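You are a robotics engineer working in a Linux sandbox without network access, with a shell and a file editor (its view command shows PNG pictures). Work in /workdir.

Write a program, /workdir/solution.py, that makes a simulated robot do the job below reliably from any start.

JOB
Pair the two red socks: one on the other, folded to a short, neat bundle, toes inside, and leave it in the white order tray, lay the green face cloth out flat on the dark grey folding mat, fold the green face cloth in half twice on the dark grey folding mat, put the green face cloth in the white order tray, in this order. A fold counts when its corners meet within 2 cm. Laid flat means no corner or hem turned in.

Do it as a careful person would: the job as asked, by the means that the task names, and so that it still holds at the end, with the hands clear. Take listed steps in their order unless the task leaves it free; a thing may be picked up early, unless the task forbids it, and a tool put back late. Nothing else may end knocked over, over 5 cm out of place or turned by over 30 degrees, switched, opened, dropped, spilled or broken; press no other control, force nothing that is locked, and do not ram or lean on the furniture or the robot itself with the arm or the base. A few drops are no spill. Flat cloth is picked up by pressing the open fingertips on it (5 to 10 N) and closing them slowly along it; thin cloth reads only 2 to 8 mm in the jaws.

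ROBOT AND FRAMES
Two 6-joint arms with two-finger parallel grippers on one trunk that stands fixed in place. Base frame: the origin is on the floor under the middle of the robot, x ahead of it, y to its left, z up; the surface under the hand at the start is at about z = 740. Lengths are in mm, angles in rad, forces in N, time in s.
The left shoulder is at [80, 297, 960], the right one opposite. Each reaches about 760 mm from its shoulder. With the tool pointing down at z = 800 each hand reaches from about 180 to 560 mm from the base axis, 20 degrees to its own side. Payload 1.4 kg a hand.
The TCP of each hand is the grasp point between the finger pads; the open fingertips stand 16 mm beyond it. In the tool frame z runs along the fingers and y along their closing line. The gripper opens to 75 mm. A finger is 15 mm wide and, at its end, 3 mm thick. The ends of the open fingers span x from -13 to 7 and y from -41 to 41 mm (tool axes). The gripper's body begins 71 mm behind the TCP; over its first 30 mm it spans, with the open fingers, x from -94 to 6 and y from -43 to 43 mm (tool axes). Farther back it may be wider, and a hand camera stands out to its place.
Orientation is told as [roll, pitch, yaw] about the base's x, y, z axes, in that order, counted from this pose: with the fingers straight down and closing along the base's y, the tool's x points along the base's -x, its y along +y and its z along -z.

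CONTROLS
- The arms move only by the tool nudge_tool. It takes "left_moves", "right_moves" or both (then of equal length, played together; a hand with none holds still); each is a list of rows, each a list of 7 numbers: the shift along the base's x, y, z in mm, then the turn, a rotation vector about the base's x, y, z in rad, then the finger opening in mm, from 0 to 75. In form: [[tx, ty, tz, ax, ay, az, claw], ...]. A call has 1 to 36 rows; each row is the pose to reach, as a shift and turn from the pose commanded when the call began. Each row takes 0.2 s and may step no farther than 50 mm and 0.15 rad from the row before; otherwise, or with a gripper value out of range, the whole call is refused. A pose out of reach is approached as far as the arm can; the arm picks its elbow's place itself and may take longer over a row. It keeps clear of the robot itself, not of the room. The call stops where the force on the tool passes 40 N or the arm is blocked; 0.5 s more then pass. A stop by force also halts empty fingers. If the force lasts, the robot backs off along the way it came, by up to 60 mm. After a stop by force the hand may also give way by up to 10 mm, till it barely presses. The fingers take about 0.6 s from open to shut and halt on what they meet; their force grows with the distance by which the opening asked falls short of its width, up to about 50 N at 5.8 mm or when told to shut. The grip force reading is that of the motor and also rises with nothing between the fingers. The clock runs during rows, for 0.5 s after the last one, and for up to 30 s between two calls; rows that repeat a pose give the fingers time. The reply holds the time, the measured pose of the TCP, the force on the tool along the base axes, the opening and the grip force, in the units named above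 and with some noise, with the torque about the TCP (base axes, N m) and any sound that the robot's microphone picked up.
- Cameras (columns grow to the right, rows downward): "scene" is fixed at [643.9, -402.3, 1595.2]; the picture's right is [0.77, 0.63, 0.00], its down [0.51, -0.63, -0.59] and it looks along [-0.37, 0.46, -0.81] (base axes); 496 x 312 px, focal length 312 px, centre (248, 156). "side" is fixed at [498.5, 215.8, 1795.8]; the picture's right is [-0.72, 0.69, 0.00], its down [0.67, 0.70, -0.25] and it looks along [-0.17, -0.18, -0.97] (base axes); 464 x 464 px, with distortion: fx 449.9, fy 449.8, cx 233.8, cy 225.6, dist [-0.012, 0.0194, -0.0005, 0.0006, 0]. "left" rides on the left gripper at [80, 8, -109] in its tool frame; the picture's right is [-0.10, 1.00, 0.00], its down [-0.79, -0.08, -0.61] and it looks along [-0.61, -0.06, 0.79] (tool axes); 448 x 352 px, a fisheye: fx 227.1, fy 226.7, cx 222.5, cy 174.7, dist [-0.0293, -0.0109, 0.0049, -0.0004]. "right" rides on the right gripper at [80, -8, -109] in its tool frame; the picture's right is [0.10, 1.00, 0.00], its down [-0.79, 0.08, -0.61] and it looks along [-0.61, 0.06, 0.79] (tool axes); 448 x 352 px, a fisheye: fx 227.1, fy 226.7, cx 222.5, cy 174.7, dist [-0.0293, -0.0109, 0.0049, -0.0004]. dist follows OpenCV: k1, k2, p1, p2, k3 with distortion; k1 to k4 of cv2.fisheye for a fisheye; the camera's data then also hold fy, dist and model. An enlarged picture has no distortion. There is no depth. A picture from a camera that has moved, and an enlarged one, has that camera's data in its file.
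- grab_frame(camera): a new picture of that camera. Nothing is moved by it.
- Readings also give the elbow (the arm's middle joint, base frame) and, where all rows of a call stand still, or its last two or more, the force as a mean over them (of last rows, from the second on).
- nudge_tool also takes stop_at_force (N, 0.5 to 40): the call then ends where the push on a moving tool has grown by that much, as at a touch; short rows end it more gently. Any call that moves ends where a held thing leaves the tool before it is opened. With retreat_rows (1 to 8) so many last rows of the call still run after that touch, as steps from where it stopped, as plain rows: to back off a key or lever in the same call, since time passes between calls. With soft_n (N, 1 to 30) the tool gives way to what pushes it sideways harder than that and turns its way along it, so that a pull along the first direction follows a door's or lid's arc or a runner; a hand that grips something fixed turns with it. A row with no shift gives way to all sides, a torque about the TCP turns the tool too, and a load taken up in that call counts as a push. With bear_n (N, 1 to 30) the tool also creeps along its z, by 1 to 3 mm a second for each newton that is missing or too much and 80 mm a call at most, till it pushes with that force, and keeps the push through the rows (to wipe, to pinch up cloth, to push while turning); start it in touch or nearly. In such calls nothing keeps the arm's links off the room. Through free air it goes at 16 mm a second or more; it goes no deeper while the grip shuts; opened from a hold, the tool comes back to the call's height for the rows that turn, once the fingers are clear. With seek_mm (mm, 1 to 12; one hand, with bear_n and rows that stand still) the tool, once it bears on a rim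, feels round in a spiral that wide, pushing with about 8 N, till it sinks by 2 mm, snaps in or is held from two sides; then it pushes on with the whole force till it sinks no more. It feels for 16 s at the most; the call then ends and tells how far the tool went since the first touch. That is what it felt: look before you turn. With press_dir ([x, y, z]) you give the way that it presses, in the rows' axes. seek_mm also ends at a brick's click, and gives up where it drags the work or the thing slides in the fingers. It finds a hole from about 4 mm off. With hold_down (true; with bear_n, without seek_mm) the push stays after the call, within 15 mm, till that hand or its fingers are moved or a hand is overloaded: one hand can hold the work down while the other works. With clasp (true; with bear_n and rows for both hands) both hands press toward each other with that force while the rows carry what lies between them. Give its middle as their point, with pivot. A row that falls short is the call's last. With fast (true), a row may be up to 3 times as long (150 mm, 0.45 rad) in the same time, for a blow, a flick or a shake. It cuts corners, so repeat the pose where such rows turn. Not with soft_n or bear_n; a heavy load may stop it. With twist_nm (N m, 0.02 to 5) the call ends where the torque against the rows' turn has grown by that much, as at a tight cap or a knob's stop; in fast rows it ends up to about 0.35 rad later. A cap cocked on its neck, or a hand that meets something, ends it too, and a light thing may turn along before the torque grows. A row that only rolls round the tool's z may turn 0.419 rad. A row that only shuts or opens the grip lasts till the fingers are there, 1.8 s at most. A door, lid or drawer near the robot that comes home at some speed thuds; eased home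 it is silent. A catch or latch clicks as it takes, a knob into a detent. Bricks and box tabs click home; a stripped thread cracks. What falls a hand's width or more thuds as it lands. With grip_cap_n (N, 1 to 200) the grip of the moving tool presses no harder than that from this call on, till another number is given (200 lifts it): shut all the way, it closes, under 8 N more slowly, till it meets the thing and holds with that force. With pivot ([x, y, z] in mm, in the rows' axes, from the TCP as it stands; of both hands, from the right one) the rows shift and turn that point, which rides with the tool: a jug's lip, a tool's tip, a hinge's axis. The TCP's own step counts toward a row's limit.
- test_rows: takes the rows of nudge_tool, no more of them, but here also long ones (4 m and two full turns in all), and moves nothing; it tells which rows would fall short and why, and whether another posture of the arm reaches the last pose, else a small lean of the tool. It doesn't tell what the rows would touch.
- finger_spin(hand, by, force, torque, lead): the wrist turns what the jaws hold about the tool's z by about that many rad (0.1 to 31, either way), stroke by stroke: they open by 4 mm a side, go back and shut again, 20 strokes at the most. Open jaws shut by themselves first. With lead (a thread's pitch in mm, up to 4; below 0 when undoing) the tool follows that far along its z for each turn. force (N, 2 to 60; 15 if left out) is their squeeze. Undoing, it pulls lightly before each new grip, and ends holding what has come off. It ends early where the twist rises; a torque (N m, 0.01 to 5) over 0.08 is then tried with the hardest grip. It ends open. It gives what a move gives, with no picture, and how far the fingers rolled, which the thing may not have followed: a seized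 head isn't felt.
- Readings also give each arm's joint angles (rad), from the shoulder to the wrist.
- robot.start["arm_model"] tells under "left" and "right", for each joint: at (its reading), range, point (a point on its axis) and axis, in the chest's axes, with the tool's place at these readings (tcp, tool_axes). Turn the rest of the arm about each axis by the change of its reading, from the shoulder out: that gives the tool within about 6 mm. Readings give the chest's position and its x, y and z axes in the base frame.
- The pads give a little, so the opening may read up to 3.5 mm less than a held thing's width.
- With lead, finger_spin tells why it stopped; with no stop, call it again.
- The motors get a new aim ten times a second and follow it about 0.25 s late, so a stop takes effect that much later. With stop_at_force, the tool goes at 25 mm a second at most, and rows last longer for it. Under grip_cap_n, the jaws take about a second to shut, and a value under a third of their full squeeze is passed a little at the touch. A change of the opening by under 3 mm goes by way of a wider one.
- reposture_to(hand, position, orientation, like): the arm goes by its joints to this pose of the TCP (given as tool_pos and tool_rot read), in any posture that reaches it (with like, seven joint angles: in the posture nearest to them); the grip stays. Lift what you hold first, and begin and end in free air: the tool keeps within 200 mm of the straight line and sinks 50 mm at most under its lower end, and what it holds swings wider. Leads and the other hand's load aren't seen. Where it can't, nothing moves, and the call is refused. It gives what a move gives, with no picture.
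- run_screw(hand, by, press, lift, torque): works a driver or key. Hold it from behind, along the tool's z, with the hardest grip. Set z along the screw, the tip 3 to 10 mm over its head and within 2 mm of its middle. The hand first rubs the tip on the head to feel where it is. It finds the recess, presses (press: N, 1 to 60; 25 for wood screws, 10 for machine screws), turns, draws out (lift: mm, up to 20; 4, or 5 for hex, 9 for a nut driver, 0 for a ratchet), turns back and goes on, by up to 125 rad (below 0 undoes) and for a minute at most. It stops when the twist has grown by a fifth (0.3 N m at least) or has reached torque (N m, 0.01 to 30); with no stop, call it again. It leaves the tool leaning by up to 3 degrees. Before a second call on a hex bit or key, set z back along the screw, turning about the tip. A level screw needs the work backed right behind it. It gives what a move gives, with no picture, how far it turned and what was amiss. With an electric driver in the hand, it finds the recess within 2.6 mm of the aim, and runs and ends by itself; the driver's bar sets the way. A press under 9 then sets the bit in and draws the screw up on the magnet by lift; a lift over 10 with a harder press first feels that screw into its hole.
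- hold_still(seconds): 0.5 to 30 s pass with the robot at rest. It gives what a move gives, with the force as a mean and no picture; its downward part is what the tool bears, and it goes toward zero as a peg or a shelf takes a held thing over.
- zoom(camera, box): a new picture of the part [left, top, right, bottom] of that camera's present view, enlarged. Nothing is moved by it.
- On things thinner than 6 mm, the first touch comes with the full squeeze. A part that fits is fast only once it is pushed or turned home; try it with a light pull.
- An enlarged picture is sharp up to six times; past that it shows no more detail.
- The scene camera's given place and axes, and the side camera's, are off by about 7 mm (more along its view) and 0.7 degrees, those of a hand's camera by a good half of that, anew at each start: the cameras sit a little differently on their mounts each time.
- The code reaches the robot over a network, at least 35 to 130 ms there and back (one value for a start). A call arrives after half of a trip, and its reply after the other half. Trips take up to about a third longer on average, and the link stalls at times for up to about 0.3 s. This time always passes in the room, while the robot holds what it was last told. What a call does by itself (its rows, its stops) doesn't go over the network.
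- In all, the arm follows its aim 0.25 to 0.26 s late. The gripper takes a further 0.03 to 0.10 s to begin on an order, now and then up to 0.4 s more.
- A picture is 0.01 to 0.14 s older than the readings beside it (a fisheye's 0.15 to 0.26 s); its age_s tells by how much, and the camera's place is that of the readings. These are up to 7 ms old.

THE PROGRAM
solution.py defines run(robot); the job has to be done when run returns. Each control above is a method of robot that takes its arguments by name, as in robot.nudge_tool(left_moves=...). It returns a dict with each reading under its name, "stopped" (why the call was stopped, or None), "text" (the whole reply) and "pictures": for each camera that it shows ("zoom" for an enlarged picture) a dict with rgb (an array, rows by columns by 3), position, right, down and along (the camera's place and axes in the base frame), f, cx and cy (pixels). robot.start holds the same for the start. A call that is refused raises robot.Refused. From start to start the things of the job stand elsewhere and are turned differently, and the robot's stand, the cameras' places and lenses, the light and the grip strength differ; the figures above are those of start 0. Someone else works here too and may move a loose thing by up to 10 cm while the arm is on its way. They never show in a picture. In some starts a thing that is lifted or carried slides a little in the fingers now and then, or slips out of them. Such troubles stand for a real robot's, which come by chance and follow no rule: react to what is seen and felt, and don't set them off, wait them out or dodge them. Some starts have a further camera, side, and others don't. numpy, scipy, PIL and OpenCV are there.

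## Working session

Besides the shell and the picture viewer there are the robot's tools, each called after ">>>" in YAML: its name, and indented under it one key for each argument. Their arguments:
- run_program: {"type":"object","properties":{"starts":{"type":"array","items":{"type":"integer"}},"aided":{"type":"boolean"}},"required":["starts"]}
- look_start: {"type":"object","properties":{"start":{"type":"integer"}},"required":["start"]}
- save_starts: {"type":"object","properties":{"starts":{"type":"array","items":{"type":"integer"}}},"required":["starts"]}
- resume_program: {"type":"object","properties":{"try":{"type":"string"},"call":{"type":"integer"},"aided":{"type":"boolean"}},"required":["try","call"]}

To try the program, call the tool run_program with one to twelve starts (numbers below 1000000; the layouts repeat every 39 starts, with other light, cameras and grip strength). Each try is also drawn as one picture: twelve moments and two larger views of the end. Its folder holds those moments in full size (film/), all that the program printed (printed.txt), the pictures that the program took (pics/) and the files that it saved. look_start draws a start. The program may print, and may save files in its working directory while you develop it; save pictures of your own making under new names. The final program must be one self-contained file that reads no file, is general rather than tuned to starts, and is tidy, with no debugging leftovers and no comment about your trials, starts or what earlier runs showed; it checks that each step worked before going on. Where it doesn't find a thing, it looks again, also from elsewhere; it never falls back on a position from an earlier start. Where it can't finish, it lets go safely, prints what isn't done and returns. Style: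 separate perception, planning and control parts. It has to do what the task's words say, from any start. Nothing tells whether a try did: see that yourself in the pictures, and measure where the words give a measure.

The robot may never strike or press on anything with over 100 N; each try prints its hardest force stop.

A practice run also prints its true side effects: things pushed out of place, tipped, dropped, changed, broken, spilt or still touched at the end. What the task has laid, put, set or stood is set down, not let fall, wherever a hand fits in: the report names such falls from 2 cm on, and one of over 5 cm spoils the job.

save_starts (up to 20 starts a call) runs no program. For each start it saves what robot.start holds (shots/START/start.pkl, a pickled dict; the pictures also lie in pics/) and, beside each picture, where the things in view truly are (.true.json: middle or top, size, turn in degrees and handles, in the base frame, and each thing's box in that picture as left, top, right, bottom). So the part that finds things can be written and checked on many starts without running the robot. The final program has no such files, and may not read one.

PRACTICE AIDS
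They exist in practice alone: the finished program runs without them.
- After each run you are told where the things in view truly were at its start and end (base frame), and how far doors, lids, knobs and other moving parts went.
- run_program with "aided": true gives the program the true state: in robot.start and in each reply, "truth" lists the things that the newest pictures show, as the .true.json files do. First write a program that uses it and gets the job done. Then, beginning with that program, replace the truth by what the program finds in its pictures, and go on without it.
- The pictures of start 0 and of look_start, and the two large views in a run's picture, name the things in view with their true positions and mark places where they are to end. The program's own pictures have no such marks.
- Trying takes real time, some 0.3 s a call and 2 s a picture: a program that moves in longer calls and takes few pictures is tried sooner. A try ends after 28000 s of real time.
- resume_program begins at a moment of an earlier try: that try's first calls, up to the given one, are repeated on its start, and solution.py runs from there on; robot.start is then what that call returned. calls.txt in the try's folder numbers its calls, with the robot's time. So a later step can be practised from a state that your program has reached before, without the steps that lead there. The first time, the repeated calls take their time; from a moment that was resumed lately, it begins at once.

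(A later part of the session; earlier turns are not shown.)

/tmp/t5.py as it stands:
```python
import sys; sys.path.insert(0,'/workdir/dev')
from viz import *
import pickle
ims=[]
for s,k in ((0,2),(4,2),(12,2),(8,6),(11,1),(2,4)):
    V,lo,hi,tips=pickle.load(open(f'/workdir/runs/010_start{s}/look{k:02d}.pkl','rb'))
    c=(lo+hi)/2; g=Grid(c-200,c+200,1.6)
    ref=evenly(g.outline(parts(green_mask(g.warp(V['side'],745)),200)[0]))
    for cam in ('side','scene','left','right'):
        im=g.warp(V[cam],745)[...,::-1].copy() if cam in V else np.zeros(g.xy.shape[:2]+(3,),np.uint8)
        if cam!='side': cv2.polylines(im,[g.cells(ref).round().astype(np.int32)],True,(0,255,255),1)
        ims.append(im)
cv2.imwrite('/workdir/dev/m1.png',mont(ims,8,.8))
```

View /workdir/dev/m1.png

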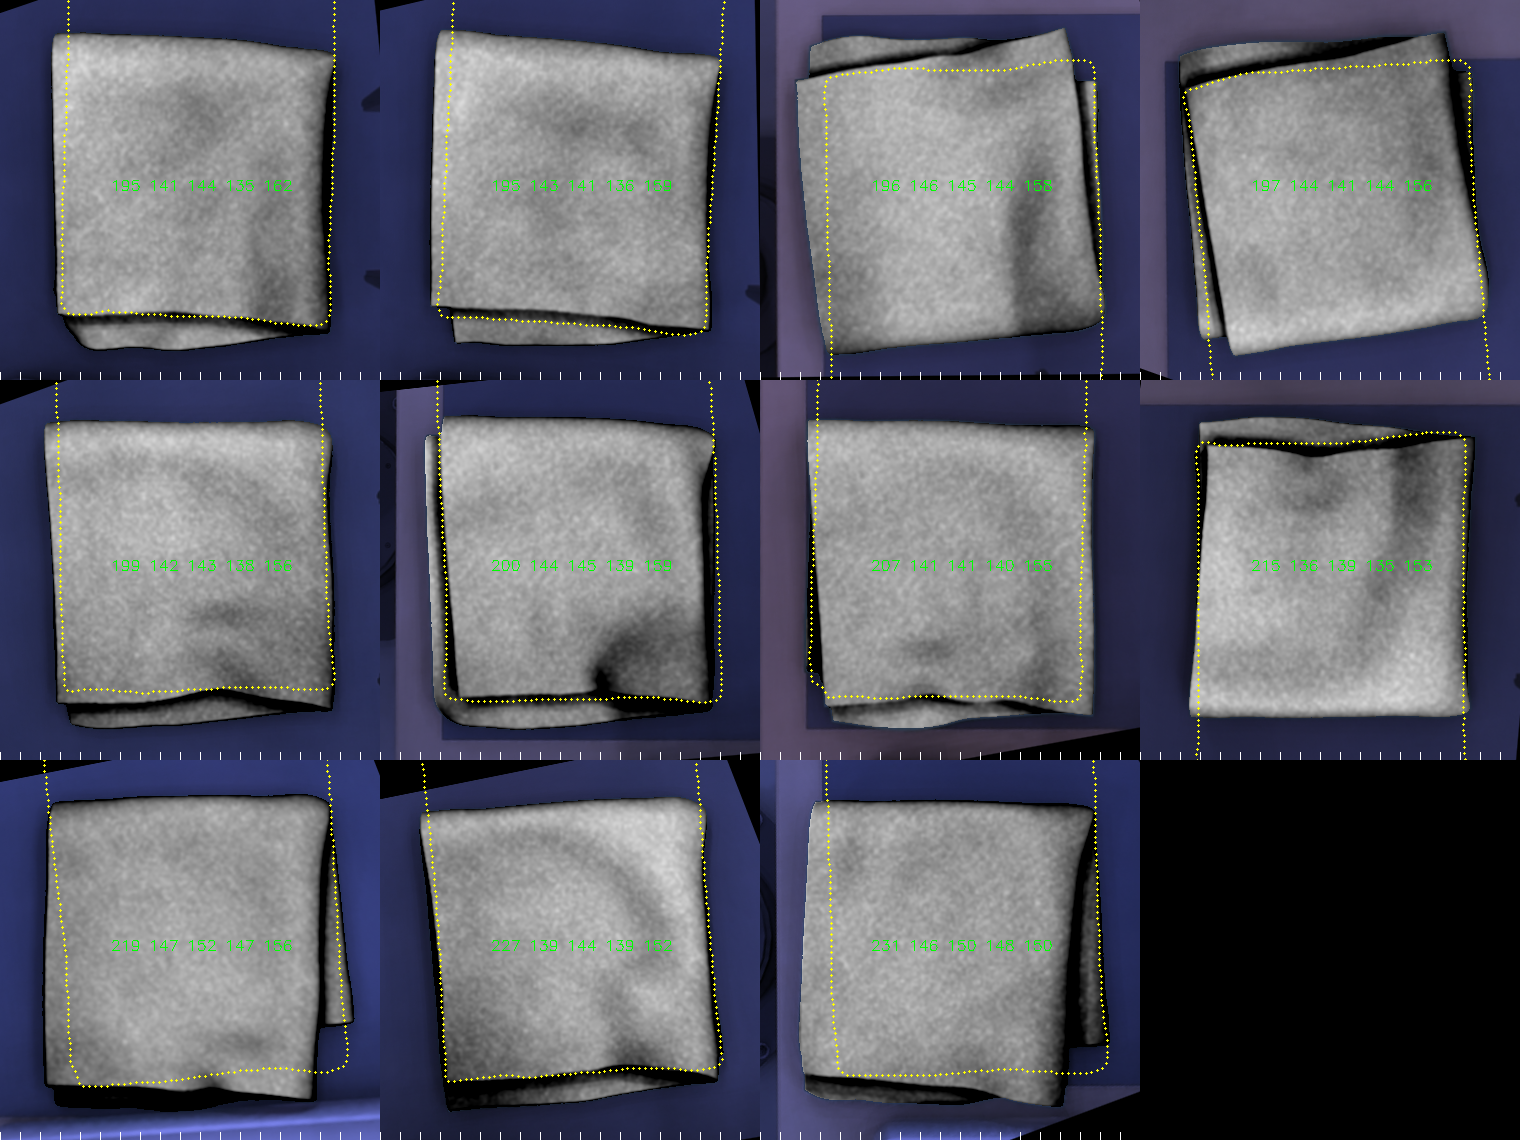

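```bash
cd /workdir; cat dev/xs.py dev/pk.py; ls runs/035_start196; cat dev/hook.py; cat dev/sol_stow.py; cat dev/t5.py
```

```text
"""xs.py cell RUN...: a row of x*.png and the last s*.png for each run dir"""
import sys,glob,cv2,numpy as np,os
cell=int(sys.argv[1]); R=[]
for run in sys.argv[2:]:
  for d in sorted(glob.glob(f'/workdir/runs/{run}*')):
    row=[]
    for f in sorted(glob.glob(d+'/x*.png'))+sorted(glob.glob(d+'/s*_*.png'))[-1:]:
        im=cv2.imread(f); k=cell/im.shape[0]; im=cv2.resize(im,None,fx=k,fy=k,interpolation=cv2.INTER_AREA if k<1 else cv2.INTER_CUBIC)
        if os.path.basename(f)[0]=='x': im=(255*(im/255.)**.65).astype(np.uint8)
        cv2.putText(im,d.split('/')[-1][:3]+' '+os.path.basename(f)[:-4],(2,11),0,.4,(0,255,255),1); row.append(im)
    R.append(np.hstack(row))
w=max(r.shape[1] for r in R); cv2.imwrite('/workdir/dev/m1.png',np.vstack([np.pad(r,((0,0),(0,w-r.shape[1]),(0,0))) for r in R]))
"""pk.py RUN cell: packet before, hanging, after; a row pair per start"""
import sys,glob,cv2,numpy as np,os,re
run=sys.argv[1]; cell=int(sys.argv[2]); per=int(sys.argv[3]) if len(sys.argv)>3 else 2; R=[]; red=len(sys.argv)>4
def cellim(f,s):
    im=cv2.imread(f); k=cell/max(im.shape[:2]); im=cv2.resize(im,None,fx=k,fy=k,interpolation=cv2.INTER_AREA if k<1 else cv2.INTER_CUBIC); c=np.zeros((cell,cell,3),np.uint8); c[:im.shape[0],:im.shape[1]]=im[:cell,:cell]
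    cv2.putText(c,f'{s} '+os.path.basename(f)[1:-4],(2,11),0,.4,(0,255,255),1); return c
for d in sorted(glob.glob(f'/workdir/runs/{run}_start*')):
    s=d.split('start')[-1]
    for f in sorted(glob.glob(d+'/s*x_hang.png')):
        k=int(os.path.basename(f)[1:3]); a=glob.glob(d+f'/s{k:02d}_*.png'); b=glob.glob(d+f'/s{k+1:02d}_*.png')
        if not a or not b: continue
        im=cv2.imread(a[0]).astype(int)
        if ((im[...,1]-im[...,2]>18).mean()<0.1)!=red: continue
        R.append(np.hstack([cellim(x,s) for x in (a[0],f,b[0])]))
while len(R)%per: R.append(R[0]*0)
cv2.imwrite('/workdir/dev/m1.png',np.vstack([np.hstack(R[i:i+per]) for i in range(0,len(R),per)]))
above02.pkl
above03.pkl
above04.pkl
above05.pkl
above07.pkl
above08.pkl
above09.pkl
above10.pkl
above11.pkl
calls.txt
film
film.png
i10_mat.png
i11_tray.png
log.txt
look01.pkl
look02.pkl
look03.pkl
look04.pkl
look05.pkl
look06.pkl
look07.pkl
look08.pkl
look09.pkl
look10.pkl
look11.pkl
pics
printed.txt
rec.pkl
s01_stack.png
s02_toe.png
s03_cuff.png
s04_stow.png
s04x_hang.png
s05_end.png
s06_drag.png
s07_lay_out.png
s08_f1.png
s09_f2.png
s10_stow.png
s10x_hang.png
s11_end.png
solution.py
"""development harness: logs every call, keeps the truth"""
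import sys,os,pickle,time,json
import numpy as np, cv2
np.set_printoptions(precision=1,suppress=True,linewidth=200)
class Spy:
    def __init__(s,robot):
        s.r=robot; s.start=robot.start; s.Refused=robot.Refused; s.n=0; s.truth=robot.start.get('truth'); s.f=open('log.txt','w'); s.rec=[]; s.t0=time.time(); s.clock=0; s.body=None; s.quiet=False
        s.number=int(os.getcwd().split('start')[-1].split('_')[0])
    def log(s,*a): print(*a,file=s.f,flush=True)
    def __getattr__(s,name):
        def call(**kw):
            r=getattr(s.r,name)(**kw); s.n+=1
            if r.get('truth'): s.truth=r['truth']
            s.clock=r.get('clock',s.clock)
            if name in('nudge_tool','hold_still'):
                s.rec.append((s.n,name,kw,{k:v for k,v in r.items() if k not in('pictures','truth','text')}))
                t=f"#{s.n} [{s.clock:.0f}|{time.time()-s.t0:.0f}] {name[:5]} {({k:v for k,v in kw.items() if 'moves' not in k and k!='press_dir'}) or ''}"
                for h in('left','right'):
                    if h+'_moves' in kw:
                        p=r[h+'_tool_pos']
                        if s.body:
                            s.body.arms[h].update(r); p=s.body.arms[h].tip.p
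                        t+=f" {h[0].upper()}{len(kw[h+'_moves'])} {np.array(p)} Fz={r[h+'_contact_force'][2]} g={r[h+'_finger_gap']}/{r[h+'_gripper_force']:.0f}"
                if r['stopped']: t+=' STOP '+r['stopped'][:90]
                for k in r:
                    if 'reach' in k or 'sound' in k or 'clear' in k: t+=f' !{k[:24]}: {str(r[k])[-90:]}'
                s.log(t)
            return r
        return call
    def things(s,name): return [t for t in (s.truth or []) if t['name']==name]
    def save(s): pickle.dump(s.rec,open('rec.pkl','wb'))
def saveimg(name,rgb): cv2.imwrite(name+'.png',np.ascontiguousarray(rgb[...,::-1]))
def begin(robot,fresh=False):
    import work as W
    spy=Spy(robot); b=W.Body(spy); spy.body=b
    f=f'/workdir/dev/cal_{spy.number}.pkl'
    if fresh or not os.path.exists(f):
        shots=W.calibrate(b); pickle.dump((b.calibration,shots),open(f,'wb'))
    else: b.use(pickle.load(open(f,'rb'))[0])
    return spy,b
def resume(robot):
    import work as W
    spy=Spy(robot); st=pickle.load(open(f'/workdir/shots/{spy.number}/start.pkl','rb'))
    spy.start=st; b=W.Body(spy); spy.body=b; b.use(pickle.load(open(f'/workdir/dev/cal_{spy.number}.pkl','rb'))[0])
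    b.wait(0.5)
    for a in b.arms.values(): a.command=a.read; a.gap=a.opening if a.opening>20 else 0
    return spy,b
def snap(b,name,centre,rad=150,h=60,cams=('scene','side')):
    import work as W
    c=np.array(centre[:2],float); ims=[]
    for cam in cams:
        if cam in W.HANDS: ims.append(b.raw_picture(cam).rgb)
        elif cam in b.plain: ims.append(b.close_up(cam,W.box_points(c-rad,c+rad,h)).rgb)
    b.robot.k=getattr(b.robot,'__dict__').get('k',0)+1
    for cam,im in zip(cams,ims): saveimg(f's{b.robot.k:02d}_{name}_{cam}',im)
import sys; sys.path.insert(0,'/workdir/dev')
from trace_job import *
def variant():
    L=open('/workdir/dev/variants').read().strip().split('\n'); open('/workdir/dev/variants','w').write('\n'.join(L[1:]+L[:1])); return L[0]
def run(robot):
    v=variant(); print(v); v=eval(f'dict({v})'); side,at,angle=v.pop('side'),v.pop('at',.5),v.pop('angle',0); style=W.PACKET._replace(thick=1,**v)
    T=Trace(robot,resume=True); job,b=T.job,T.b; tray=job.eyes.tray(); job.folds=2
    sight=job.eyes.find(green_mask,'cloth',MAT_Z+7)[0]; sight=job.eyes.from_above(sight); q=four_corners(sight.outline)
    a,c=q[side],q[(side+1)%4]; edge=Edge(a+at*(c-a),turned(-left_of(unit(c-a)),angle))
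    goal=Edge(tray.centre+[30-tray.long/2,0]@tray.axes,-tray.axes[0])
    plan=plan_one_hand(job.space,style,edge,goal,wrap(heading(goal.out)-heading(edge.out)),0.3); print(D(plan))
    def snap(name):
        p=b.arms['left'].tip.p; b.wait(.5)
        for cam in('scene','side'): saveimg(f'x{name}_{cam}',b.close_up(cam,np.array([p+[x,y,z] for x in(-70,120) for y in(-90,90) for z in(max(-140,742-p[2]),10)])).rgb)
        print(name,b.arms['left'].opening,end='; ')
    ts=job.eyes.tray_shift
    def t2(): snap('1hang'); return LEVEL
    job.eyes.tray_shift=t2; le=job.handling._leave_edges
    def l2(*a): snap('2down'); le(*a)
    job.handling._leave_edges=l2
    try: job.handling.stow(sight,plan)
    except Setback as s: print('SETBACK',s); b.let_go()
    job.eyes.from_above(job.eyes.find(green_mask,'cloth',MAT_Z+7)[0]); T.flush(); T.end()
import sys; sys.path.insert(0,'/workdir/dev')
from work import *
import work as W
import pickle,time,json,glob
np.set_printoptions(precision=0,suppress=True,linewidth=200)
def setup(n):
    st=pickle.load(open(f'/workdir/shots/{n}/start.pkl','rb'))
    T=json.load(open(glob.glob(f'/workdir/shots/{n}/**/*side.true.json',recursive=True)[0])); T=T if isinstance(T,list) else T['things']
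    t=[t for t in T if t['name']=='white order tray' and 'top' in t][0]; tray=Rect(*t['top'][:2],wrap(np.radians(t['yaw']-90),np.pi),340,210)
    t=[t for t in T if 'mat' in t['name']][0]; c=t.get('top') or t.get('middle'); mat=Rect(*c[:2],0,390,330)
    sp=Space({h:Kinematics(st['arm_model'][h],np.array(st['chest position'])) for h in HANDS}); sp.tray=tray
    for cam in('side','scene'):
        g=Grid(mat.centre-260,mat.centre+260,1.); top=g.warp(View(st['pictures'][cam]),749); S=[Sight(g,top,m,749,red_mask) for m in parts(opened(red_mask(top),3),3000)]
        socks=[read_sock(s) for s in S]
        if len(S)==2 and all(map(is_flat_sock,S,socks)): break
    o=np.argsort([s.heel[0] for s in socks])
    return sp,mat,tray,[S[k] for k in o],[socks[k] for k in o]
if __name__=='__main__':
  for n in map(int,sys.argv[1].split(',')):
    sp,mat,tray,S,socks=setup(n)
    print(n,mat.centre,[(s.toe,s.cuff,round(tray.margin(s.cuff))) for s in socks])
    e=sock_ends(socks[0])[0]; ch=sp.chains['right']
    for yaw in (heading(e.out)+np.pi/2,wrap(heading(e.out)-np.pi/2)):
      for tilt in (0.1,-0.1,-0.3):
        out=''
        for lean in (-0.5,-0.35,-0.2,0,0.2):
            tool=tool_at(tip_pose(Grip(at_height(e.p-5*e.out,742),wrap(yaw),lean,tilted(e.out,tilt))))
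            _,sl,roll=ch.solve(tool); b=ch.balls(tool)
            out+=f' | s{sl:.2f} r{ch.most_roll-abs(roll):.2f} o{sp._off_robot(b):.0f}'
        print('  ',round(np.degrees(wrap(yaw))),tilt,out)
```

```bash
cd /workdir; python3 dev/pk.py 035 270 2; grep -A14 "DO stow" runs/035_start196/log.txt | tail -22 | cut -c1-200
```

```text
#90 [144|707] nudge  L4 [ 461.8 -101.6  787.1] Fz=0.2 g=6.8/44
#91 [149|830] nudge  L21 [656.1 216.7 898.4] Fz=-2.1 g=6.5/43
tray_shift [0. 0. 0.]
#94 [154|965] nudge  L10 [581.9 219.  761.5] Fz=-2.6 g=6.5/43
#95 [154|989] nudge  L1 [581.6 215.2 762.1] Fz=-2.9 g=6.5/43
#96 [155|1014] nudge  L1 [586.5 213.2 766.7] Fz=-1.3 g=6.5/43
--
== DO stow 0.3 l[374.1 -97. ]y-5l8>[390. 214.]y85 edges l[376.9 -67.1]>[360. 214.]
#204 [328|1467] nudge  L18 [376.2 -77.3 825.4] Fz=0.7 g=41.8/0
drift [ 4. -8.] 0.004
#206 [330|1470] nudge  L3 [380.9 -83.9 777.8] Fz=2.3 g=41.8/0
#207 [330|1472] nudge  L2 [382.3 -86.5 751.4] Fz=4.0 g=41.8/0
close_in l [ 1.   0.2 29.8] > [ 2.4 -2.4  3.4]
#208 [332|1476] nudge  L2 [381.4 -86.1 746.8] Fz=9.2 g=41.9/0
#209 [334|1484] nudge {'grip_cap_n': 200} L7 [ 381.1 -105.3  749. ] Fz=9.6 g=8.8/51
#210 [335|1489] nudge {'grip_cap_n': 45} L2 [ 382.  -105.6  750.7] Fz=5.6 g=8.8/52
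#211 [336|1495] nudge  L4 [ 379.  -106.7  766.9] Fz=-2.0 g=8.6/52
#212 [341|1524] nudge  L24 [514.2 212.7 941. ] Fz=-2.9 g=8.7/52
tray_shift [0. 0. 0.]
#215 [347|1574] nudge  L14 [390.2 214.3 767. ] Fz=-1.5 g=8.6/52
#216 [348|1581] nudge  L1 [392.4 213.6 767.2] Fz=3.3 g=8.6/52
close_in l [0.2 0.3 7. ] > [ 2.4 -0.4  7.2]
```

View /workdir/dev/m1.png

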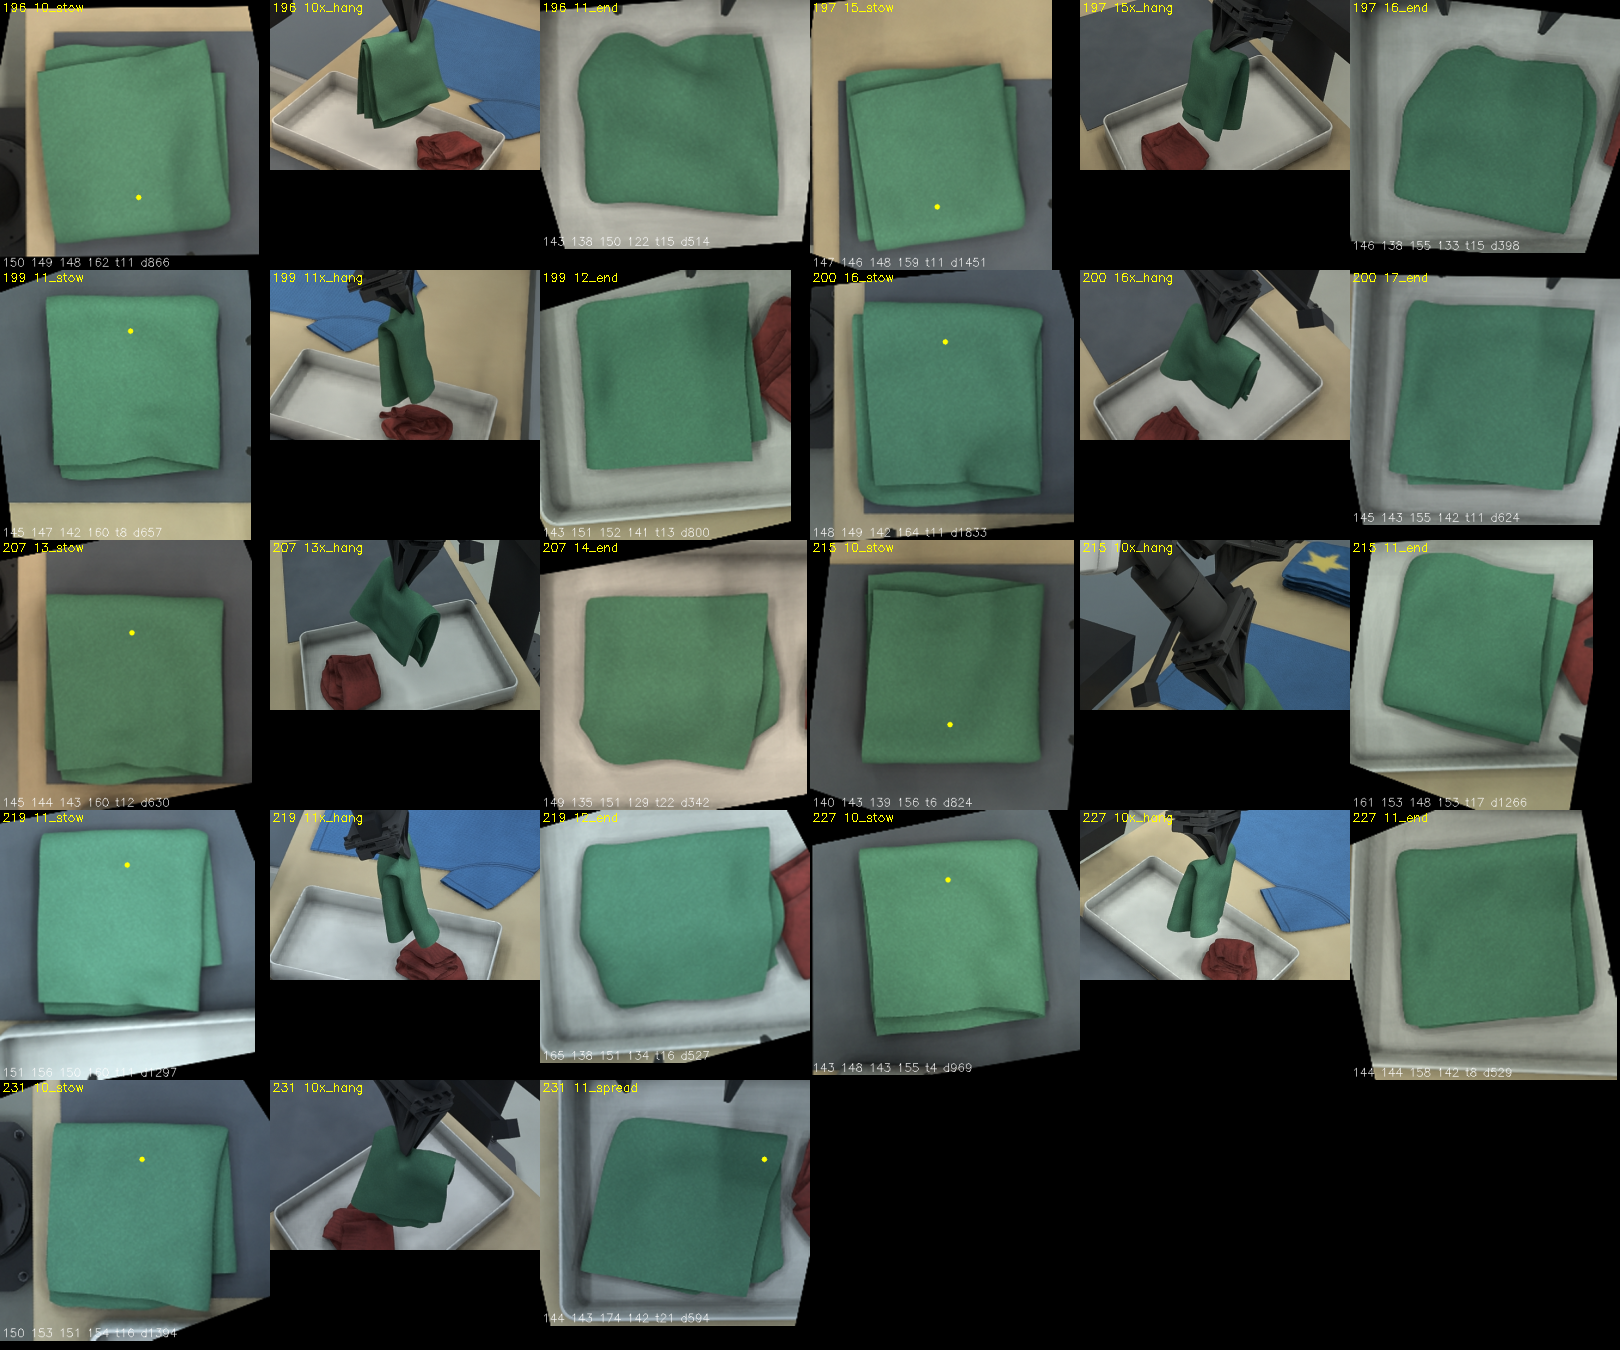

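```bash
cd /workdir; cat > dev/land.py <<'E'
"""land.py RUN: where the cloth lands after lay_out"""
import sys,glob,re,numpy as np
np.set_printoptions(precision=0,suppress=True)
for d in sorted(glob.glob(f'/workdir/runs/{sys.argv[1]}_start*')):
    L=open(d+'/log.txt').read().split('\n'); goal=None; out=[]
    for l in L:
        if l.startswith('== DO'):
            goal=None
            if 'lay_out' in l:
                g=[np.array(x.split(),float) for x in re.findall(r'>\[([^\]]*)\]',l.split('edges')[1])]; goal=np.mean(g,0)
        if l.startswith('SETBACK'): goal=None
        if l.startswith('== ABOVE') and goal is not None:
            c=np.array(re.search(r'at \[([^\]]*)\]',l).group(1).split(),float); out.append(f"{goal}{c-goal-[139,0]} {' '.join(l.split()[2:7])}"); goal=None
    print(d[-3:],' | '.join(out))
E
python3 dev/land.py 035; cat dev/ed.py dev/build.sh; cat dev/variants; for n in 196 219 231 200 199; do grep -A13 "DO f2" runs/035_start$n/log.txt | cut -c1-150; done
```

```text
195 [251. 109.][ -1. -32.] 271 278 281 272 t4 | [251. 109.][14. -2.] 273 280 276 274 t4 | [251. 109.][4. 0.] 273 280 280 279 t4
196 [299. -70.][4. 8.] 279 279 275 276 t4
197 [271. -18.][ -3. -30.] 262 281 284 271 t33 | [271. -18.][  9. -16.] 278 279 276 279 t3
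199 [270.  59.][  7. -11.] 277 279 280 278 t4 | [270.  59.][ 6. -0.] 279 278 276 279 t4
200 [302.  30.][-40. -16.] 238 291 257 256 t25 | [302.  30.][ 6. 15.] 280 281 277 277 t4 | [302.  30.][ 0. -0.] 275 280 280 282 t4 | [302.  30.][-0.  3.] 276 280 279 281 t4
207 [301. 134.][-24. -28.] 208 282 293 283 t16 | [301. 134.][ 8. 11.] 279 279 273 279 t6 | [301. 134.][5. 3.] 278 278 273 278 t4
215 [251. -72.][  8. -11.] 274 282 284 279 t3
217 [300. 114.][ 1. -0.] 274 277 279 278 t4 | [300. 114.][1. 0.] 274 278 279 278 t5 | [300. 114.][-0.  2.] 278 279 277 279 t3 | [300. 114.][-0.  3.] 278 278 277 280 t3 | [300. 114.][0. 1.] 278 279 277 279 t3 | [300. 114.][-0.  1.] 278 278 278 278 t3 | [300. 114.][-1.  2.] 278 278 278 280 t3 | [300. 114.][-5.  6.] 279 279 278 276 t4 | [300. 114.][ 2. -0.] 277 278 280 280 t4 | [300. 114.][0. 0.] 278 278 279 279 t4
219 [270. -39.][ 7. -7.] 278 275 281 281 t4 | [270. -39.][2. 2.] 280 278 275 280 t5
224 [300. -72.][-3. 20.] 277 282 275 279 t5 | [300. -72.][ 3. -6.] 276 282 281 281 t3 | [300. -72.][ 5. -5.] 278 280 282 281 t4 | [300. -72.][ 3. -2.] 280 282 280 280 t4 | [300. -72.][ 6. -4.] 278 281 283 280 t5 | [300. -72.][-3.  5.] 281 282 278 279 t5 | [300. -72.][3. 8.] 280 282 278 280 t6 | [300. -72.][-2.  2.] 280 282 279 281 t5
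227 [249.  72.][ 11. -13.] 281 281 278 279 t5
231 [299. -70.][4. 9.] 277 279 274 275 t5
def sub(f,a,b,n=1):
    s=open(f).read(); assert s.count(a)>=1,(f,a); open(f,'w').write(s.replace(a,b) if n==0 else s.replace(a,b,n))
def between(f,a,b,new):
    s=open(f).read(); i=s.index(a); j=s.index(b,i) if b else len(s); open(f,'w').write(s[:i]+new+s[j:])
H,K,S,L,Y,P,C,J=('/workdir/src/'+n+'.py' for n in 'p0_head p1_calib p2_socks p3_cloth p3_eyes p4_plan p5_control p6_job'.split())
#!/bin/bash
cd /workdir; cat src/p*.py > dev/work.py
side=0,depth=30,margin=12,tilt=.25,lead=3
side=3,at=.22
side=3,at=.02,angle=-.785,depth=36
side=1== DO f2 0.6 r[379.5  57.7]y10l32>[ 376.  -185.8]y-10 edges r[379.8  79.7]>[ 375.7 -207.8]
#180 [288|1387] nudge  R18 [374.   77.7 824.4] Fz=1.7 g=34.3/0
drift [ 3. -3.] 0.025
#182 [290|1390] nudge  R3 [376.8  76.4 775.3] Fz=1.4 g=34.3/0
#183 [291|1392] nudge  R2 [380.   71.2 750.4] Fz=2.9 g=34.3/0
close_in r [-2.6  4.9 27.8] > [ 0.5 -0.3  2.9]
#184 [292|1396] nudge  R2 [379.8  71.7 746.1] Fz=9.3 g=34.2/0
#185 [294|1403] nudge {'grip_cap_n': 200} R7 [390.6  60.1 747.1] Fz=9.0 g=4.1/52
#186 [295|1407] nudge {'grip_cap_n': 45} R2 [393.2  58.8 750. ] Fz=2.3 g=4.0/52
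#187 [296|1411] nudge  R3 [390.7  50.2 764.5] Fz=-3.0 g=4.1/52
#188 [300|1424] nudge  R15 [ 378.7 -188.7  772.4] Fz=3.4 g=4.0/52
#189 [301|1428] nudge  R1 [ 378.1 -186.7  764.2] Fz=3.6 g=4.0/52
close_in r [ 2.3 -2.7 10.4] > [ 1.7 -0.7  2.2]
#190 [302|1434] nudge  R5 [ 367.8 -205.7  804.5] Fz=-2.7 g=30.4/0
== DO f2 1.1 l[ 328.7 -152.1]y-15l28>[351.8  94. ]y0 edges l[ 326.7 -174. ]>[353.9 115.9]
#204 [314|1422] nudge  L20 [ 331.8 -172.1  824.7] Fz=1.1 g=34.4/0
drift [  9. -11.] 0.009
#206 [315|1425] nudge  L3 [ 331.3 -175.5  770.7] Fz=0.7 g=34.4/0
#207 [316|1427] nudge  L2 [ 334.9 -182.2  754.2] Fz=2.3 g=34.4/0
close_in l [-2.   4.  23.6] > [ 1.6 -2.7  7. ]
#208 [317|1430] nudge  L2 [ 335.3 -182.1  750.2] Fz=8.1 g=34.4/0
#209 [319|1436] nudge {'grip_cap_n': 200} L7 [ 341.9 -177.   751.4] Fz=9.4 g=3.8/56
#210 [320|1440] nudge {'grip_cap_n': 45} L2 [ 344.3 -176.2  754. ] Fz=3.0 g=3.8/56
#211 [322|1445] nudge  L3 [ 348.4 -174.8  789.1] Fz=-0.3 g=3.8/56
#212 [326|1461] nudge  L17 [357.7  99.  774.9] Fz=3.2 g=3.4/56
#213 [326|1464] nudge  L1 [355.4  97.5 762.1] Fz=1.8 g=3.4/55
close_in l [ 3.4  2.8 12.9] > [1.2 1.3 0.1]
#214 [328|1470] nudge  L5 [354.1 118.4 801.6] Fz=-3.7 g=29.7/0
== DO f2 1.4 l[ 370.6 -176. ]y-20l40>[379.8  65. ]y5 edges l[ 369.8 -198. ]>[380.7  86.9]
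#177 [283|1365] nudge  L21 [ 363.9 -192.1  815.2] Fz=-0.4 g=33.8/0
drift [ 3. -9.] 0.034
#179 [284|1369] nudge  L3 [ 365.8 -197.6  769.7] Fz=0.4 g=33.8/0
#180 [285|1370] nudge  L2 [ 367.6 -201.1  754.1] Fz=0.6 g=33.8/0
close_in l [-2.   3.4 21.6] > [-0.2 -0.1  6.1]
#181 [287|1374] nudge  L3 [ 367.9 -202.2  745.9] Fz=7.1 g=33.8/0
#182 [289|1382] nudge {'grip_cap_n': 200} L7 [ 375.7 -194.5  747.1] Fz=7.0 g=3.1/57
#183 [290|1386] nudge {'grip_cap_n': 45} L3 [ 378.1 -191.8  749.8] Fz=0.8 g=3.1/57
#184 [291|1391] nudge  L3 [ 376.7 -185.   764.6] Fz=-2.0 g=3.1/57
#185 [295|1407] nudge  L16 [384.9  66.  774.7] Fz=2.7 g=3.0/56
#186 [296|1410] nudge  L1 [378.7  67.8 761.5] Fz=2.6 g=3.0/57
close_in l [ 4.9 -0.1 12.7] > [-1.4  1.7 -0.5]
#187 [297|1417] nudge  L5 [375.9  92.4 797.2] Fz=-2.7 g=30.2/0
== DO f2 0.4 l[368.4 -92.5]y-5l20>[378.5 150.9]y0 edges l[ 367.5 -114.5]>[379.5 172.9]
#338 [532|1881] nudge  L19 [ 366.5 -111.5  822.4] Fz=0.7 g=34.0/0
drift [1. 1.] 0.029
#340 [533|1884] nudge  L3 [ 366.6 -111.2  778.9] Fz=1.9 g=34.0/0
#341 [534|1885] nudge  L2 [ 367.3 -110.8  747.1] Fz=1.8 g=34.0/0
close_in l [-1.3 -2.7 32.4] > [-0.6 -2.3  0.6]
#342 [535|1888] nudge  L2 [ 366.6 -110.6  742.6] Fz=9.8 g=34.0/0
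#343 [538|1895] nudge {'grip_cap_n': 200} L7 [ 371.5 -100.1  743.9] Fz=11.4 g=6.5/16
#344 [538|1897] nudge {'grip_cap_n': 45} L2 [373.  -98.8 746.2] Fz=4.9 g=4.9/40
#345 [540|1901] nudge  L4 [373.1 -94.6 774.8] Fz=-1.0 g=4.9/40
#346 [543|1913] nudge  L15 [381.9 154.5 773.5] Fz=2.0 g=3.5/52
#347 [544|1915] nudge  L1 [378.  154.4 763.7] Fz=4.2 g=3.5/53
close_in l [ 4.5  1.3 11.5] > [0.6 1.2 1.7]
#348 [546|1919] nudge  L5 [368.5 174.5 802.6] Fz=-2.8 g=30.4/0
== DO f2 0.0 l[346.8 -60.5]y0l12>[354.1 181.9]y-5 edges l[346.1 -82.5]>[354.8 203.9]
#203 [301|1386] nudge  L18 [345.7 -80.1 826.5] Fz=1.9 g=33.9/0
drift [1. 1.] 0.027
#205 [303|1388] nudge  L3 [347.1 -82.1 776.5] Fz=2.8 g=33.9/0
#206 [304|1390] nudge  L2 [346.9 -77.4 749.2] Fz=3.1 g=33.9/0
close_in l [-0.7 -5.6 30.7] > [-0.9 -0.9  3.4]
#207 [305|1393] nudge  L2 [346.7 -78.1 744.3] Fz=7.6 g=33.9/0
#208 [307|1400] nudge {'grip_cap_n': 200} L7 [347.2 -63.2 745.1] Fz=11.4 g=4.2/51
#209 [308|1405] nudge {'grip_cap_n': 45} L2 [347.9 -62.4 747.3] Fz=4.9 g=4.1/51
#210 [309|1410] nudge  L4 [343.3 -54.4 766.9] Fz=-2.4 g=3.7/51
#211 [313|1425] nudge  L15 [356.  188.2 773.2] Fz=2.7 g=3.1/51
#212 [313|1428] nudge  L1 [353.1 186.1 762.1] Fz=3.2 g=3.1/51
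close_in l [ 2.9  4.6 11.2] > [-0.1  2.5  0.1]
#213 [315|1435] nudge  L5 [341.6 203.4 803.1] Fz=-4.0 g=29.8/0
```

```bash
cd /workdir; grep -A16 "DO f1" runs/035_start224/log.txt | cut -c1-190 | head -56; grep -h "DO f1" runs/035_start*/log.txt runs/024_start*/log.txt | cut -c1-110; cat dev/t7.py
```

```text
== DO f1 1.3 l[566.1  44.7]y-30l32>[322.1  46.1]y-145 r[ 556.7 -202.9]y70l24>[ 326.  -200.6]y110 edges l[584.6  60. ]>[303.8  61.7] r[ 579.1 -211.3]>[ 303.4 -208.7]
#184 [280|1406] nudge  L16 [576.7  57.2 831.3] Fz=2.9 g=33.1/0 R16 [ 567.7 -212.9  815.3] Fz=-0.8 g=32.9/0
drift [-13.   3.] 0.001
drift [-1.  1.] 0.005
#187 [281|1410] nudge  L3 [556.7  64.  773. ] Fz=0.0 g=33.1/0 R3 [ 572.9 -211.3  775.3] Fz=1.5 g=32.9/0
#188 [282|1412] nudge  L2 [557.6  63.9 743.3] Fz=1.5 g=33.1/0 R2 [ 572.5 -208.1  748.9] Fz=1.6 g=32.9/0
close_in l [-4.7  2.  26.5] > [-3.7  1.9 -3.2] r [ 1.7 -3.8 29.2] > [ 1.3 -0.6  2.8]
#189 [283|1415] nudge  L2 [560.1  62.8 741.4] Fz=8.7 g=33.1/0 R2 [ 568.7 -208.2  739.3] Fz=7.0 g=32.8/0
#190 [285|1421] nudge {'grip_cap_n': 200} L7 [560.8  44.5 742.6] Fz=6.4 g=2.8/6 R7 [ 562.2 -200.5  739.9] Fz=8.4 g=2.3/60
#191 [286|1424] nudge {'grip_cap_n': 45} L2 [560.9  42.  743.4] Fz=1.6 g=0.0/46 R2 [ 559.4 -197.9  742.3] Fz=2.2 g=2.3/60
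#192 [287|1428] nudge  L3 [551.7  44.3 748.3] Fz=-0.6 g=0.0/46 R3 [ 553.8 -196.9  762.4] Fz=0.2 g=2.3/60 STOP stopped in row 3 (left hand): the held thing left the tool; the commanded pose i
SETBACK stopped in row 3 (left hand): the held thing left the tool; the commanded pose is now the measured one
#193 [288|1430] nudge  L1 [551.2  44.5 748.3] Fz=-0.3 g=39.9/0
#194 [292|1442] nudge  L17 [262.8 495.2 939.4] Fz=-2.2 g=39.9/0
#195 [293|1446] nudge  R4 [ 545.1 -200.1  751.9] Fz=-1.8 g=2.3/60
#196 [295|1450] nudge  R3 [ 544.6 -200.4  751.8] Fz=-1.7 g=45.4/0
#197 [299|1455] nudge  R14 [ 262.1 -496.3  932.9] Fz=-2.5 g=40.1/0
--
== DO f1 1.4 l[566.2  46.9]y-30l32>[323.2  51.1]y-145 r[ 557.5 -200.1]y65l24>[ 323.2 -194.2]y110 edges l[584.9  62. ]>[305.1  67. ] r[ 579.9 -208.8]>[ 300.5 -202. ]
#260 [396|1706] nudge  L16 [579.3  58.4 831.8] Fz=2.0 g=33.6/0 R16 [ 573.  -208.4  823.2] Fz=-1.1 g=33.4/0
drift [-9.  2.] 0.003
drift [-1.  0.] 0.005
#263 [397|1710] nudge  L3 [567.2  63.1 776.9] Fz=2.0 g=33.6/0 R3 [ 573.8 -207.5  778.1] Fz=1.7 g=33.4/0
#264 [398|1712] nudge  L2 [566.5  62.3 751.1] Fz=2.2 g=33.6/0 R2 [ 572.6 -207.5  748.7] Fz=1.8 g=33.4/0
close_in l [ 1.8 -0.1 30.4] > [ 1.  -0.9  4.6] r [ 2.3 -0.4 32. ] > [ 1.1 -0.4  2.6]
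#265 [399|1714] nudge  L2 [565.   63.  741.3] Fz=9.3 g=33.6/0 R2 [ 568.8 -207.4  739.3] Fz=8.4 g=33.3/0
#266 [401|1721] nudge {'grip_cap_n': 200} L7 [564.1  45.1 742.6] Fz=7.8 g=1.3/60 R7 [ 564.1 -200.2  739.7] Fz=8.4 g=3.9/11
#267 [402|1725] nudge {'grip_cap_n': 45} L2 [565.1  42.4 743.3] Fz=1.9 g=1.3/60 R2 [ 562.6 -198.2  742.4] Fz=2.8 g=2.7/60
#268 [404|1729] nudge  L3 [561.6  40.7 757.8] Fz=0.2 g=0.0/46 R3 [ 559.8 -196.4  768.1] Fz=0.1 g=2.3/60 STOP stopped in row 3 (left hand): the held thing left the tool; the commanded pose is
SETBACK stopped in row 3 (left hand): the held thing left the tool; the commanded pose is now the measured one
#269 [405|1733] nudge  L1 [561.7  40.5 757.9] Fz=-0.7 g=39.9/0
#270 [409|1744] nudge  L18 [264.5 494.4 941.6] Fz=-3.2 g=39.9/0
#271 [410|1748] nudge  R4 [ 547.3 -193.4  751.1] Fz=-0.5 g=2.3/60
#272 [417|1762] nudge  R3 [ 546.9 -193.1  751.4] Fz=-1.6 g=45.4/0
#273 [420|1767] nudge  R14 [ 264.5 -497.   932.8] Fz=-0.7 g=40.3/0
== DO f1 0.6 l[516.2 232.2]y-90l8>[288.3 227.1]y-90 r[518.6 -14.2]y70l32>[291.  -13.2]y110 edges l[540.2 232.5
== DO f1 0.9 l[503.3 238.7]y-90l4>[272.1 225.8]y-85 r[514.2  -7.8]y70l32>[286.3 -19.1]y115 edges l[527.2 240. 
== DO f1 1.2 l[552.7  43.9]y-65l32>[325.5  40.9]y-110 r[ 561.9 -184.1]y65l24>[ 328. -184.]y115 edges l[576.7  
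== DO f1 0.6 l[539.1  85.1]y-70l24>[308.1  91.7]y-110 r[ 529.9 -160.8]y80l24>[ 299.7 -154. ]y95 edges l[561.9 
== DO f1 0.6 l[538.7  84.6]y-70l24>[308.   91.9]y-115 r[ 529.9 -160.8]y80l24>[ 299.7 -154.1]y95 edges l[561.5 
== DO f1 0.7 l[534.  176.7]y90l-4>[306.1 188.5]y80 r[525.7 -69.2]y85l28>[294.7 -57.8]y90 edges l[558.  175.5]>
== DO f1 0.7 l[557.3 157.1]y-65l24>[323.1 154.2]y-110 r[557.1 -88.2]y70l32>[326.4 -92.1]y110 edges l[579.7 165
== DO f1 1.1 l[558.7 257. ]y-65l28>[331.3 260. ]y-115 r[561.4  13.4]y60l36>[328.5  16.3]y115 edges l[581.3 265
== DO f1 0.9 l[520.8  33.4]y-65l24>[282.6  45.6]y-120 r[ 506.5 -214.7]y90l8>[ 281.1 -200.2]y85 edges l[543.8  
== DO f1 0.7 l[530.3  78.1]y-75l24>[301.   91.9]y-110 r[ 523.  -166.6]y85l16>[ 291.5 -154.8]y85 edges l[553.3 
== DO f1 1.3 l[566.1  44.7]y-30l32>[322.1  46.1]y-145 r[ 556.7 -202.9]y70l24>[ 326.  -200.6]y110 edges l[584.6
== DO f1 1.4 l[566.2  46.9]y-30l32>[323.2  51.1]y-145 r[ 557.5 -200.1]y65l24>[ 323.2 -194.2]y110 edges l[584.9
== DO f1 0.6 l[516.7 176.7]y-95l12>[287.1 188.6]y-90 r[511.9 -72.2]y80l28>[279.8 -58.3]y90 edges l[540.7 175.3
== DO f1 1.1 l[558.8  56.2]y-60l28>[330.5  64.5]y-120 r[ 554.7 -188. ]y65l20>[ 323.1 -175.9]y110 edges l[581.7
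== DO f1 0.8 l[531.9 243.6]y-85l12>[296.5 231.9]y-85 r[543.6  -8. ]y80l40>[308.4 -16.5]y80 edges l[555.8 244.7
== DO f1 0.8 l[532.  243.7]y-85l12>[296.4 232.1]y-85 r[543.3  -8. ]y80l40>[308.3 -16.5]y80 edges l[556.  244.7
== DO f1 0.8 l[531.6 243.5]y-85l12>[296.5 232.2]y-85 r[542.5  -8.1]y80l40>[308.3 -16.5]y80 edges l[555.6 244.5
== DO f1 0.8 l[532.3 243.5]y-85l12>[296.8 232.3]y-85 r[542.6  -8.5]y80l40>[308.3 -16.5]y80 edges l[556.3 244.5
== DO f1 0.8 l[539.1  90.9]y-80l28>[309.5 107.7]y-80 r[ 524.6 -157.7]y85l16>[ 291.5 -138.9]y85 edges l[563.   
== DO f1 1.5 l[571.5 134.5]y-70l32>[339.4 142.9]y-75 r[ 561.5 -113.5]y75l32>[ 329.8 -105.7]y75 edges l[595.5 1
== DO f1 1.2 l[565.1 135.4]y-75l32>[334.2 135.7]y-75 r[ 555.5 -109.4]y80l36>[ 329.1 -109.7]y80 edges l[589.1 1
== DO f1 0.6 l[537.9 134.9]y-80l24>[304.9 142. ]y-80 r[ 526.3 -114.7]y85l24>[ 298.7 -105.7]y85 edges l[561.9 1
== DO f1 0.7 l[526.  250.7]y-90l8>[295.9 251.1]y-90 r[528.    4.7]y80l36>[295.6   3.9]y80 edges l[550.  250.8]
== DO f1 0.7 l[518.9 219.6]y-90l4>[289.1 208.7]y-90 r[533.9 -31.5]y80l36>[298.8 -35. ]y80 edges l[542.9 220.3]
== DO f1 0.7 l[518.8 219.7]y-90l4>[289.2 208.8]y-90 r[534.1 -31.1]y80l36>[299.  -35.1]y80 edges l[542.8 220.5]
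== DO f1 1.1 l[513.2 223.4]y-85l0>[289.4 197.7]y-85 r[555.2 -21.7]y75l40>[321.5 -47.8]y80 edges l[537.  226.1]
== DO f1 0.7 l[513.9 216.3]y-85l4>[283.5 195.3]y-85 r[532.2 -30.5]y85l36>[305.9 -47.1]y85 edges l[537.8 218.3]
== DO f1 0.7 l[524.4 230.4]y-90l4>[291.9 230.6]y-90 r[522.4 -17.7]y80l32>[293. -13.]y80 edges l[548.4 230.1]>[
== DO f1 1.3 l[561.5 149.9]y-70l28>[329.2 147.7]y-75 r[561.3 -95.3]y75l36>[ 331.2 -100.3]y75 edges l[585.5 150
== DO f1 1.8 l[564.1  45.2]y-60l32>[338.1  50.2]y-65 r[ 559.6 -201. ]y75l28>[ 330.7 -191.2]y75 edges l[588.1  
== DO f1 1.8 l[564.   45.2]y-60l32>[338.2  50.5]y-65 r[ 559.7 -201. ]y75l28>[ 330.5 -191.3]y75 edges l[588.   
== DO f1 2.4 l[576.   39.4]y-65l32>[346.1  53.1]y-70 r[ 569.1 -201.2]y80l24>[ 338.8 -193.9]y80 edges l[600.   
== DO f1 2.3 l[575.9  39.4]y-65l32>[345.9  53. ]y-70 r[ 569.1 -201.2]y80l24>[ 338.8 -194. ]y80 edges l[599.9  
== DO f1 1.8 l[559.8  43.1]y-60l32>[332.3  50.5]y-65 r[ 559.1 -202.4]y75l28>[ 329.7 -192.6]y75 edges l[583.8  
== DO f1 1.8 l[559.9  43.2]y-60l32>[332.2  50.3]y-65 r[ 559.2 -202.6]y75l28>[ 330.  -192.7]y75 edges l[583.9  
== DO f1 2.4 l[576.9  41. ]y-65l32>[346.5  46.8]y-70 r[ 579.2 -201.2]y75l28>[ 350.1 -198.8]y75 edges l[600.9  
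== DO f1 2.4 l[576.9  41. ]y-65l32>[346.6  46.7]y-70 r[ 578.8 -201.1]y80l32>[ 349.8 -198.7]y80 edges l[600.9  
== DO f1 0.5 l[520.6  99.2]y-85l20>[289.3  87.7]y-85 r[ 526.1 -149.5]y90l20>[ 297.4 -159.4]y90 edges l[544.5 1
import sys; sys.path.insert(0,'/workdir/dev')
from t5 import *
for n in map(int,sys.argv[1].split(',')):
    sp,mat,tray,S,socks=setup(n); pl=cloth_place(mat,tray); print(n,mat.centre,pl.centre,'tray',tray.centre)
    for shift in(-25,-12,0,15):
        for c in sp.chains.values(): c.shift=np.array([shift,0,0.])
        t=''
        for dx in(-8,0,8,16):
            P=plan_first_fold(sp,Rect(pl.x+dx,pl.y,0,278,278).corners)
            t+=f' | {P.cost:.1f}'+(''.join(f' {h[0]}a{np.degrees(heading(P.edges[h].out)):.0f}y{np.degrees(P.first[h].yaw):.0f}l{np.degrees(P.first[h].lean):.0f}' for h in HANDS) if P.first else '')
        print('  ',shift,t)
```

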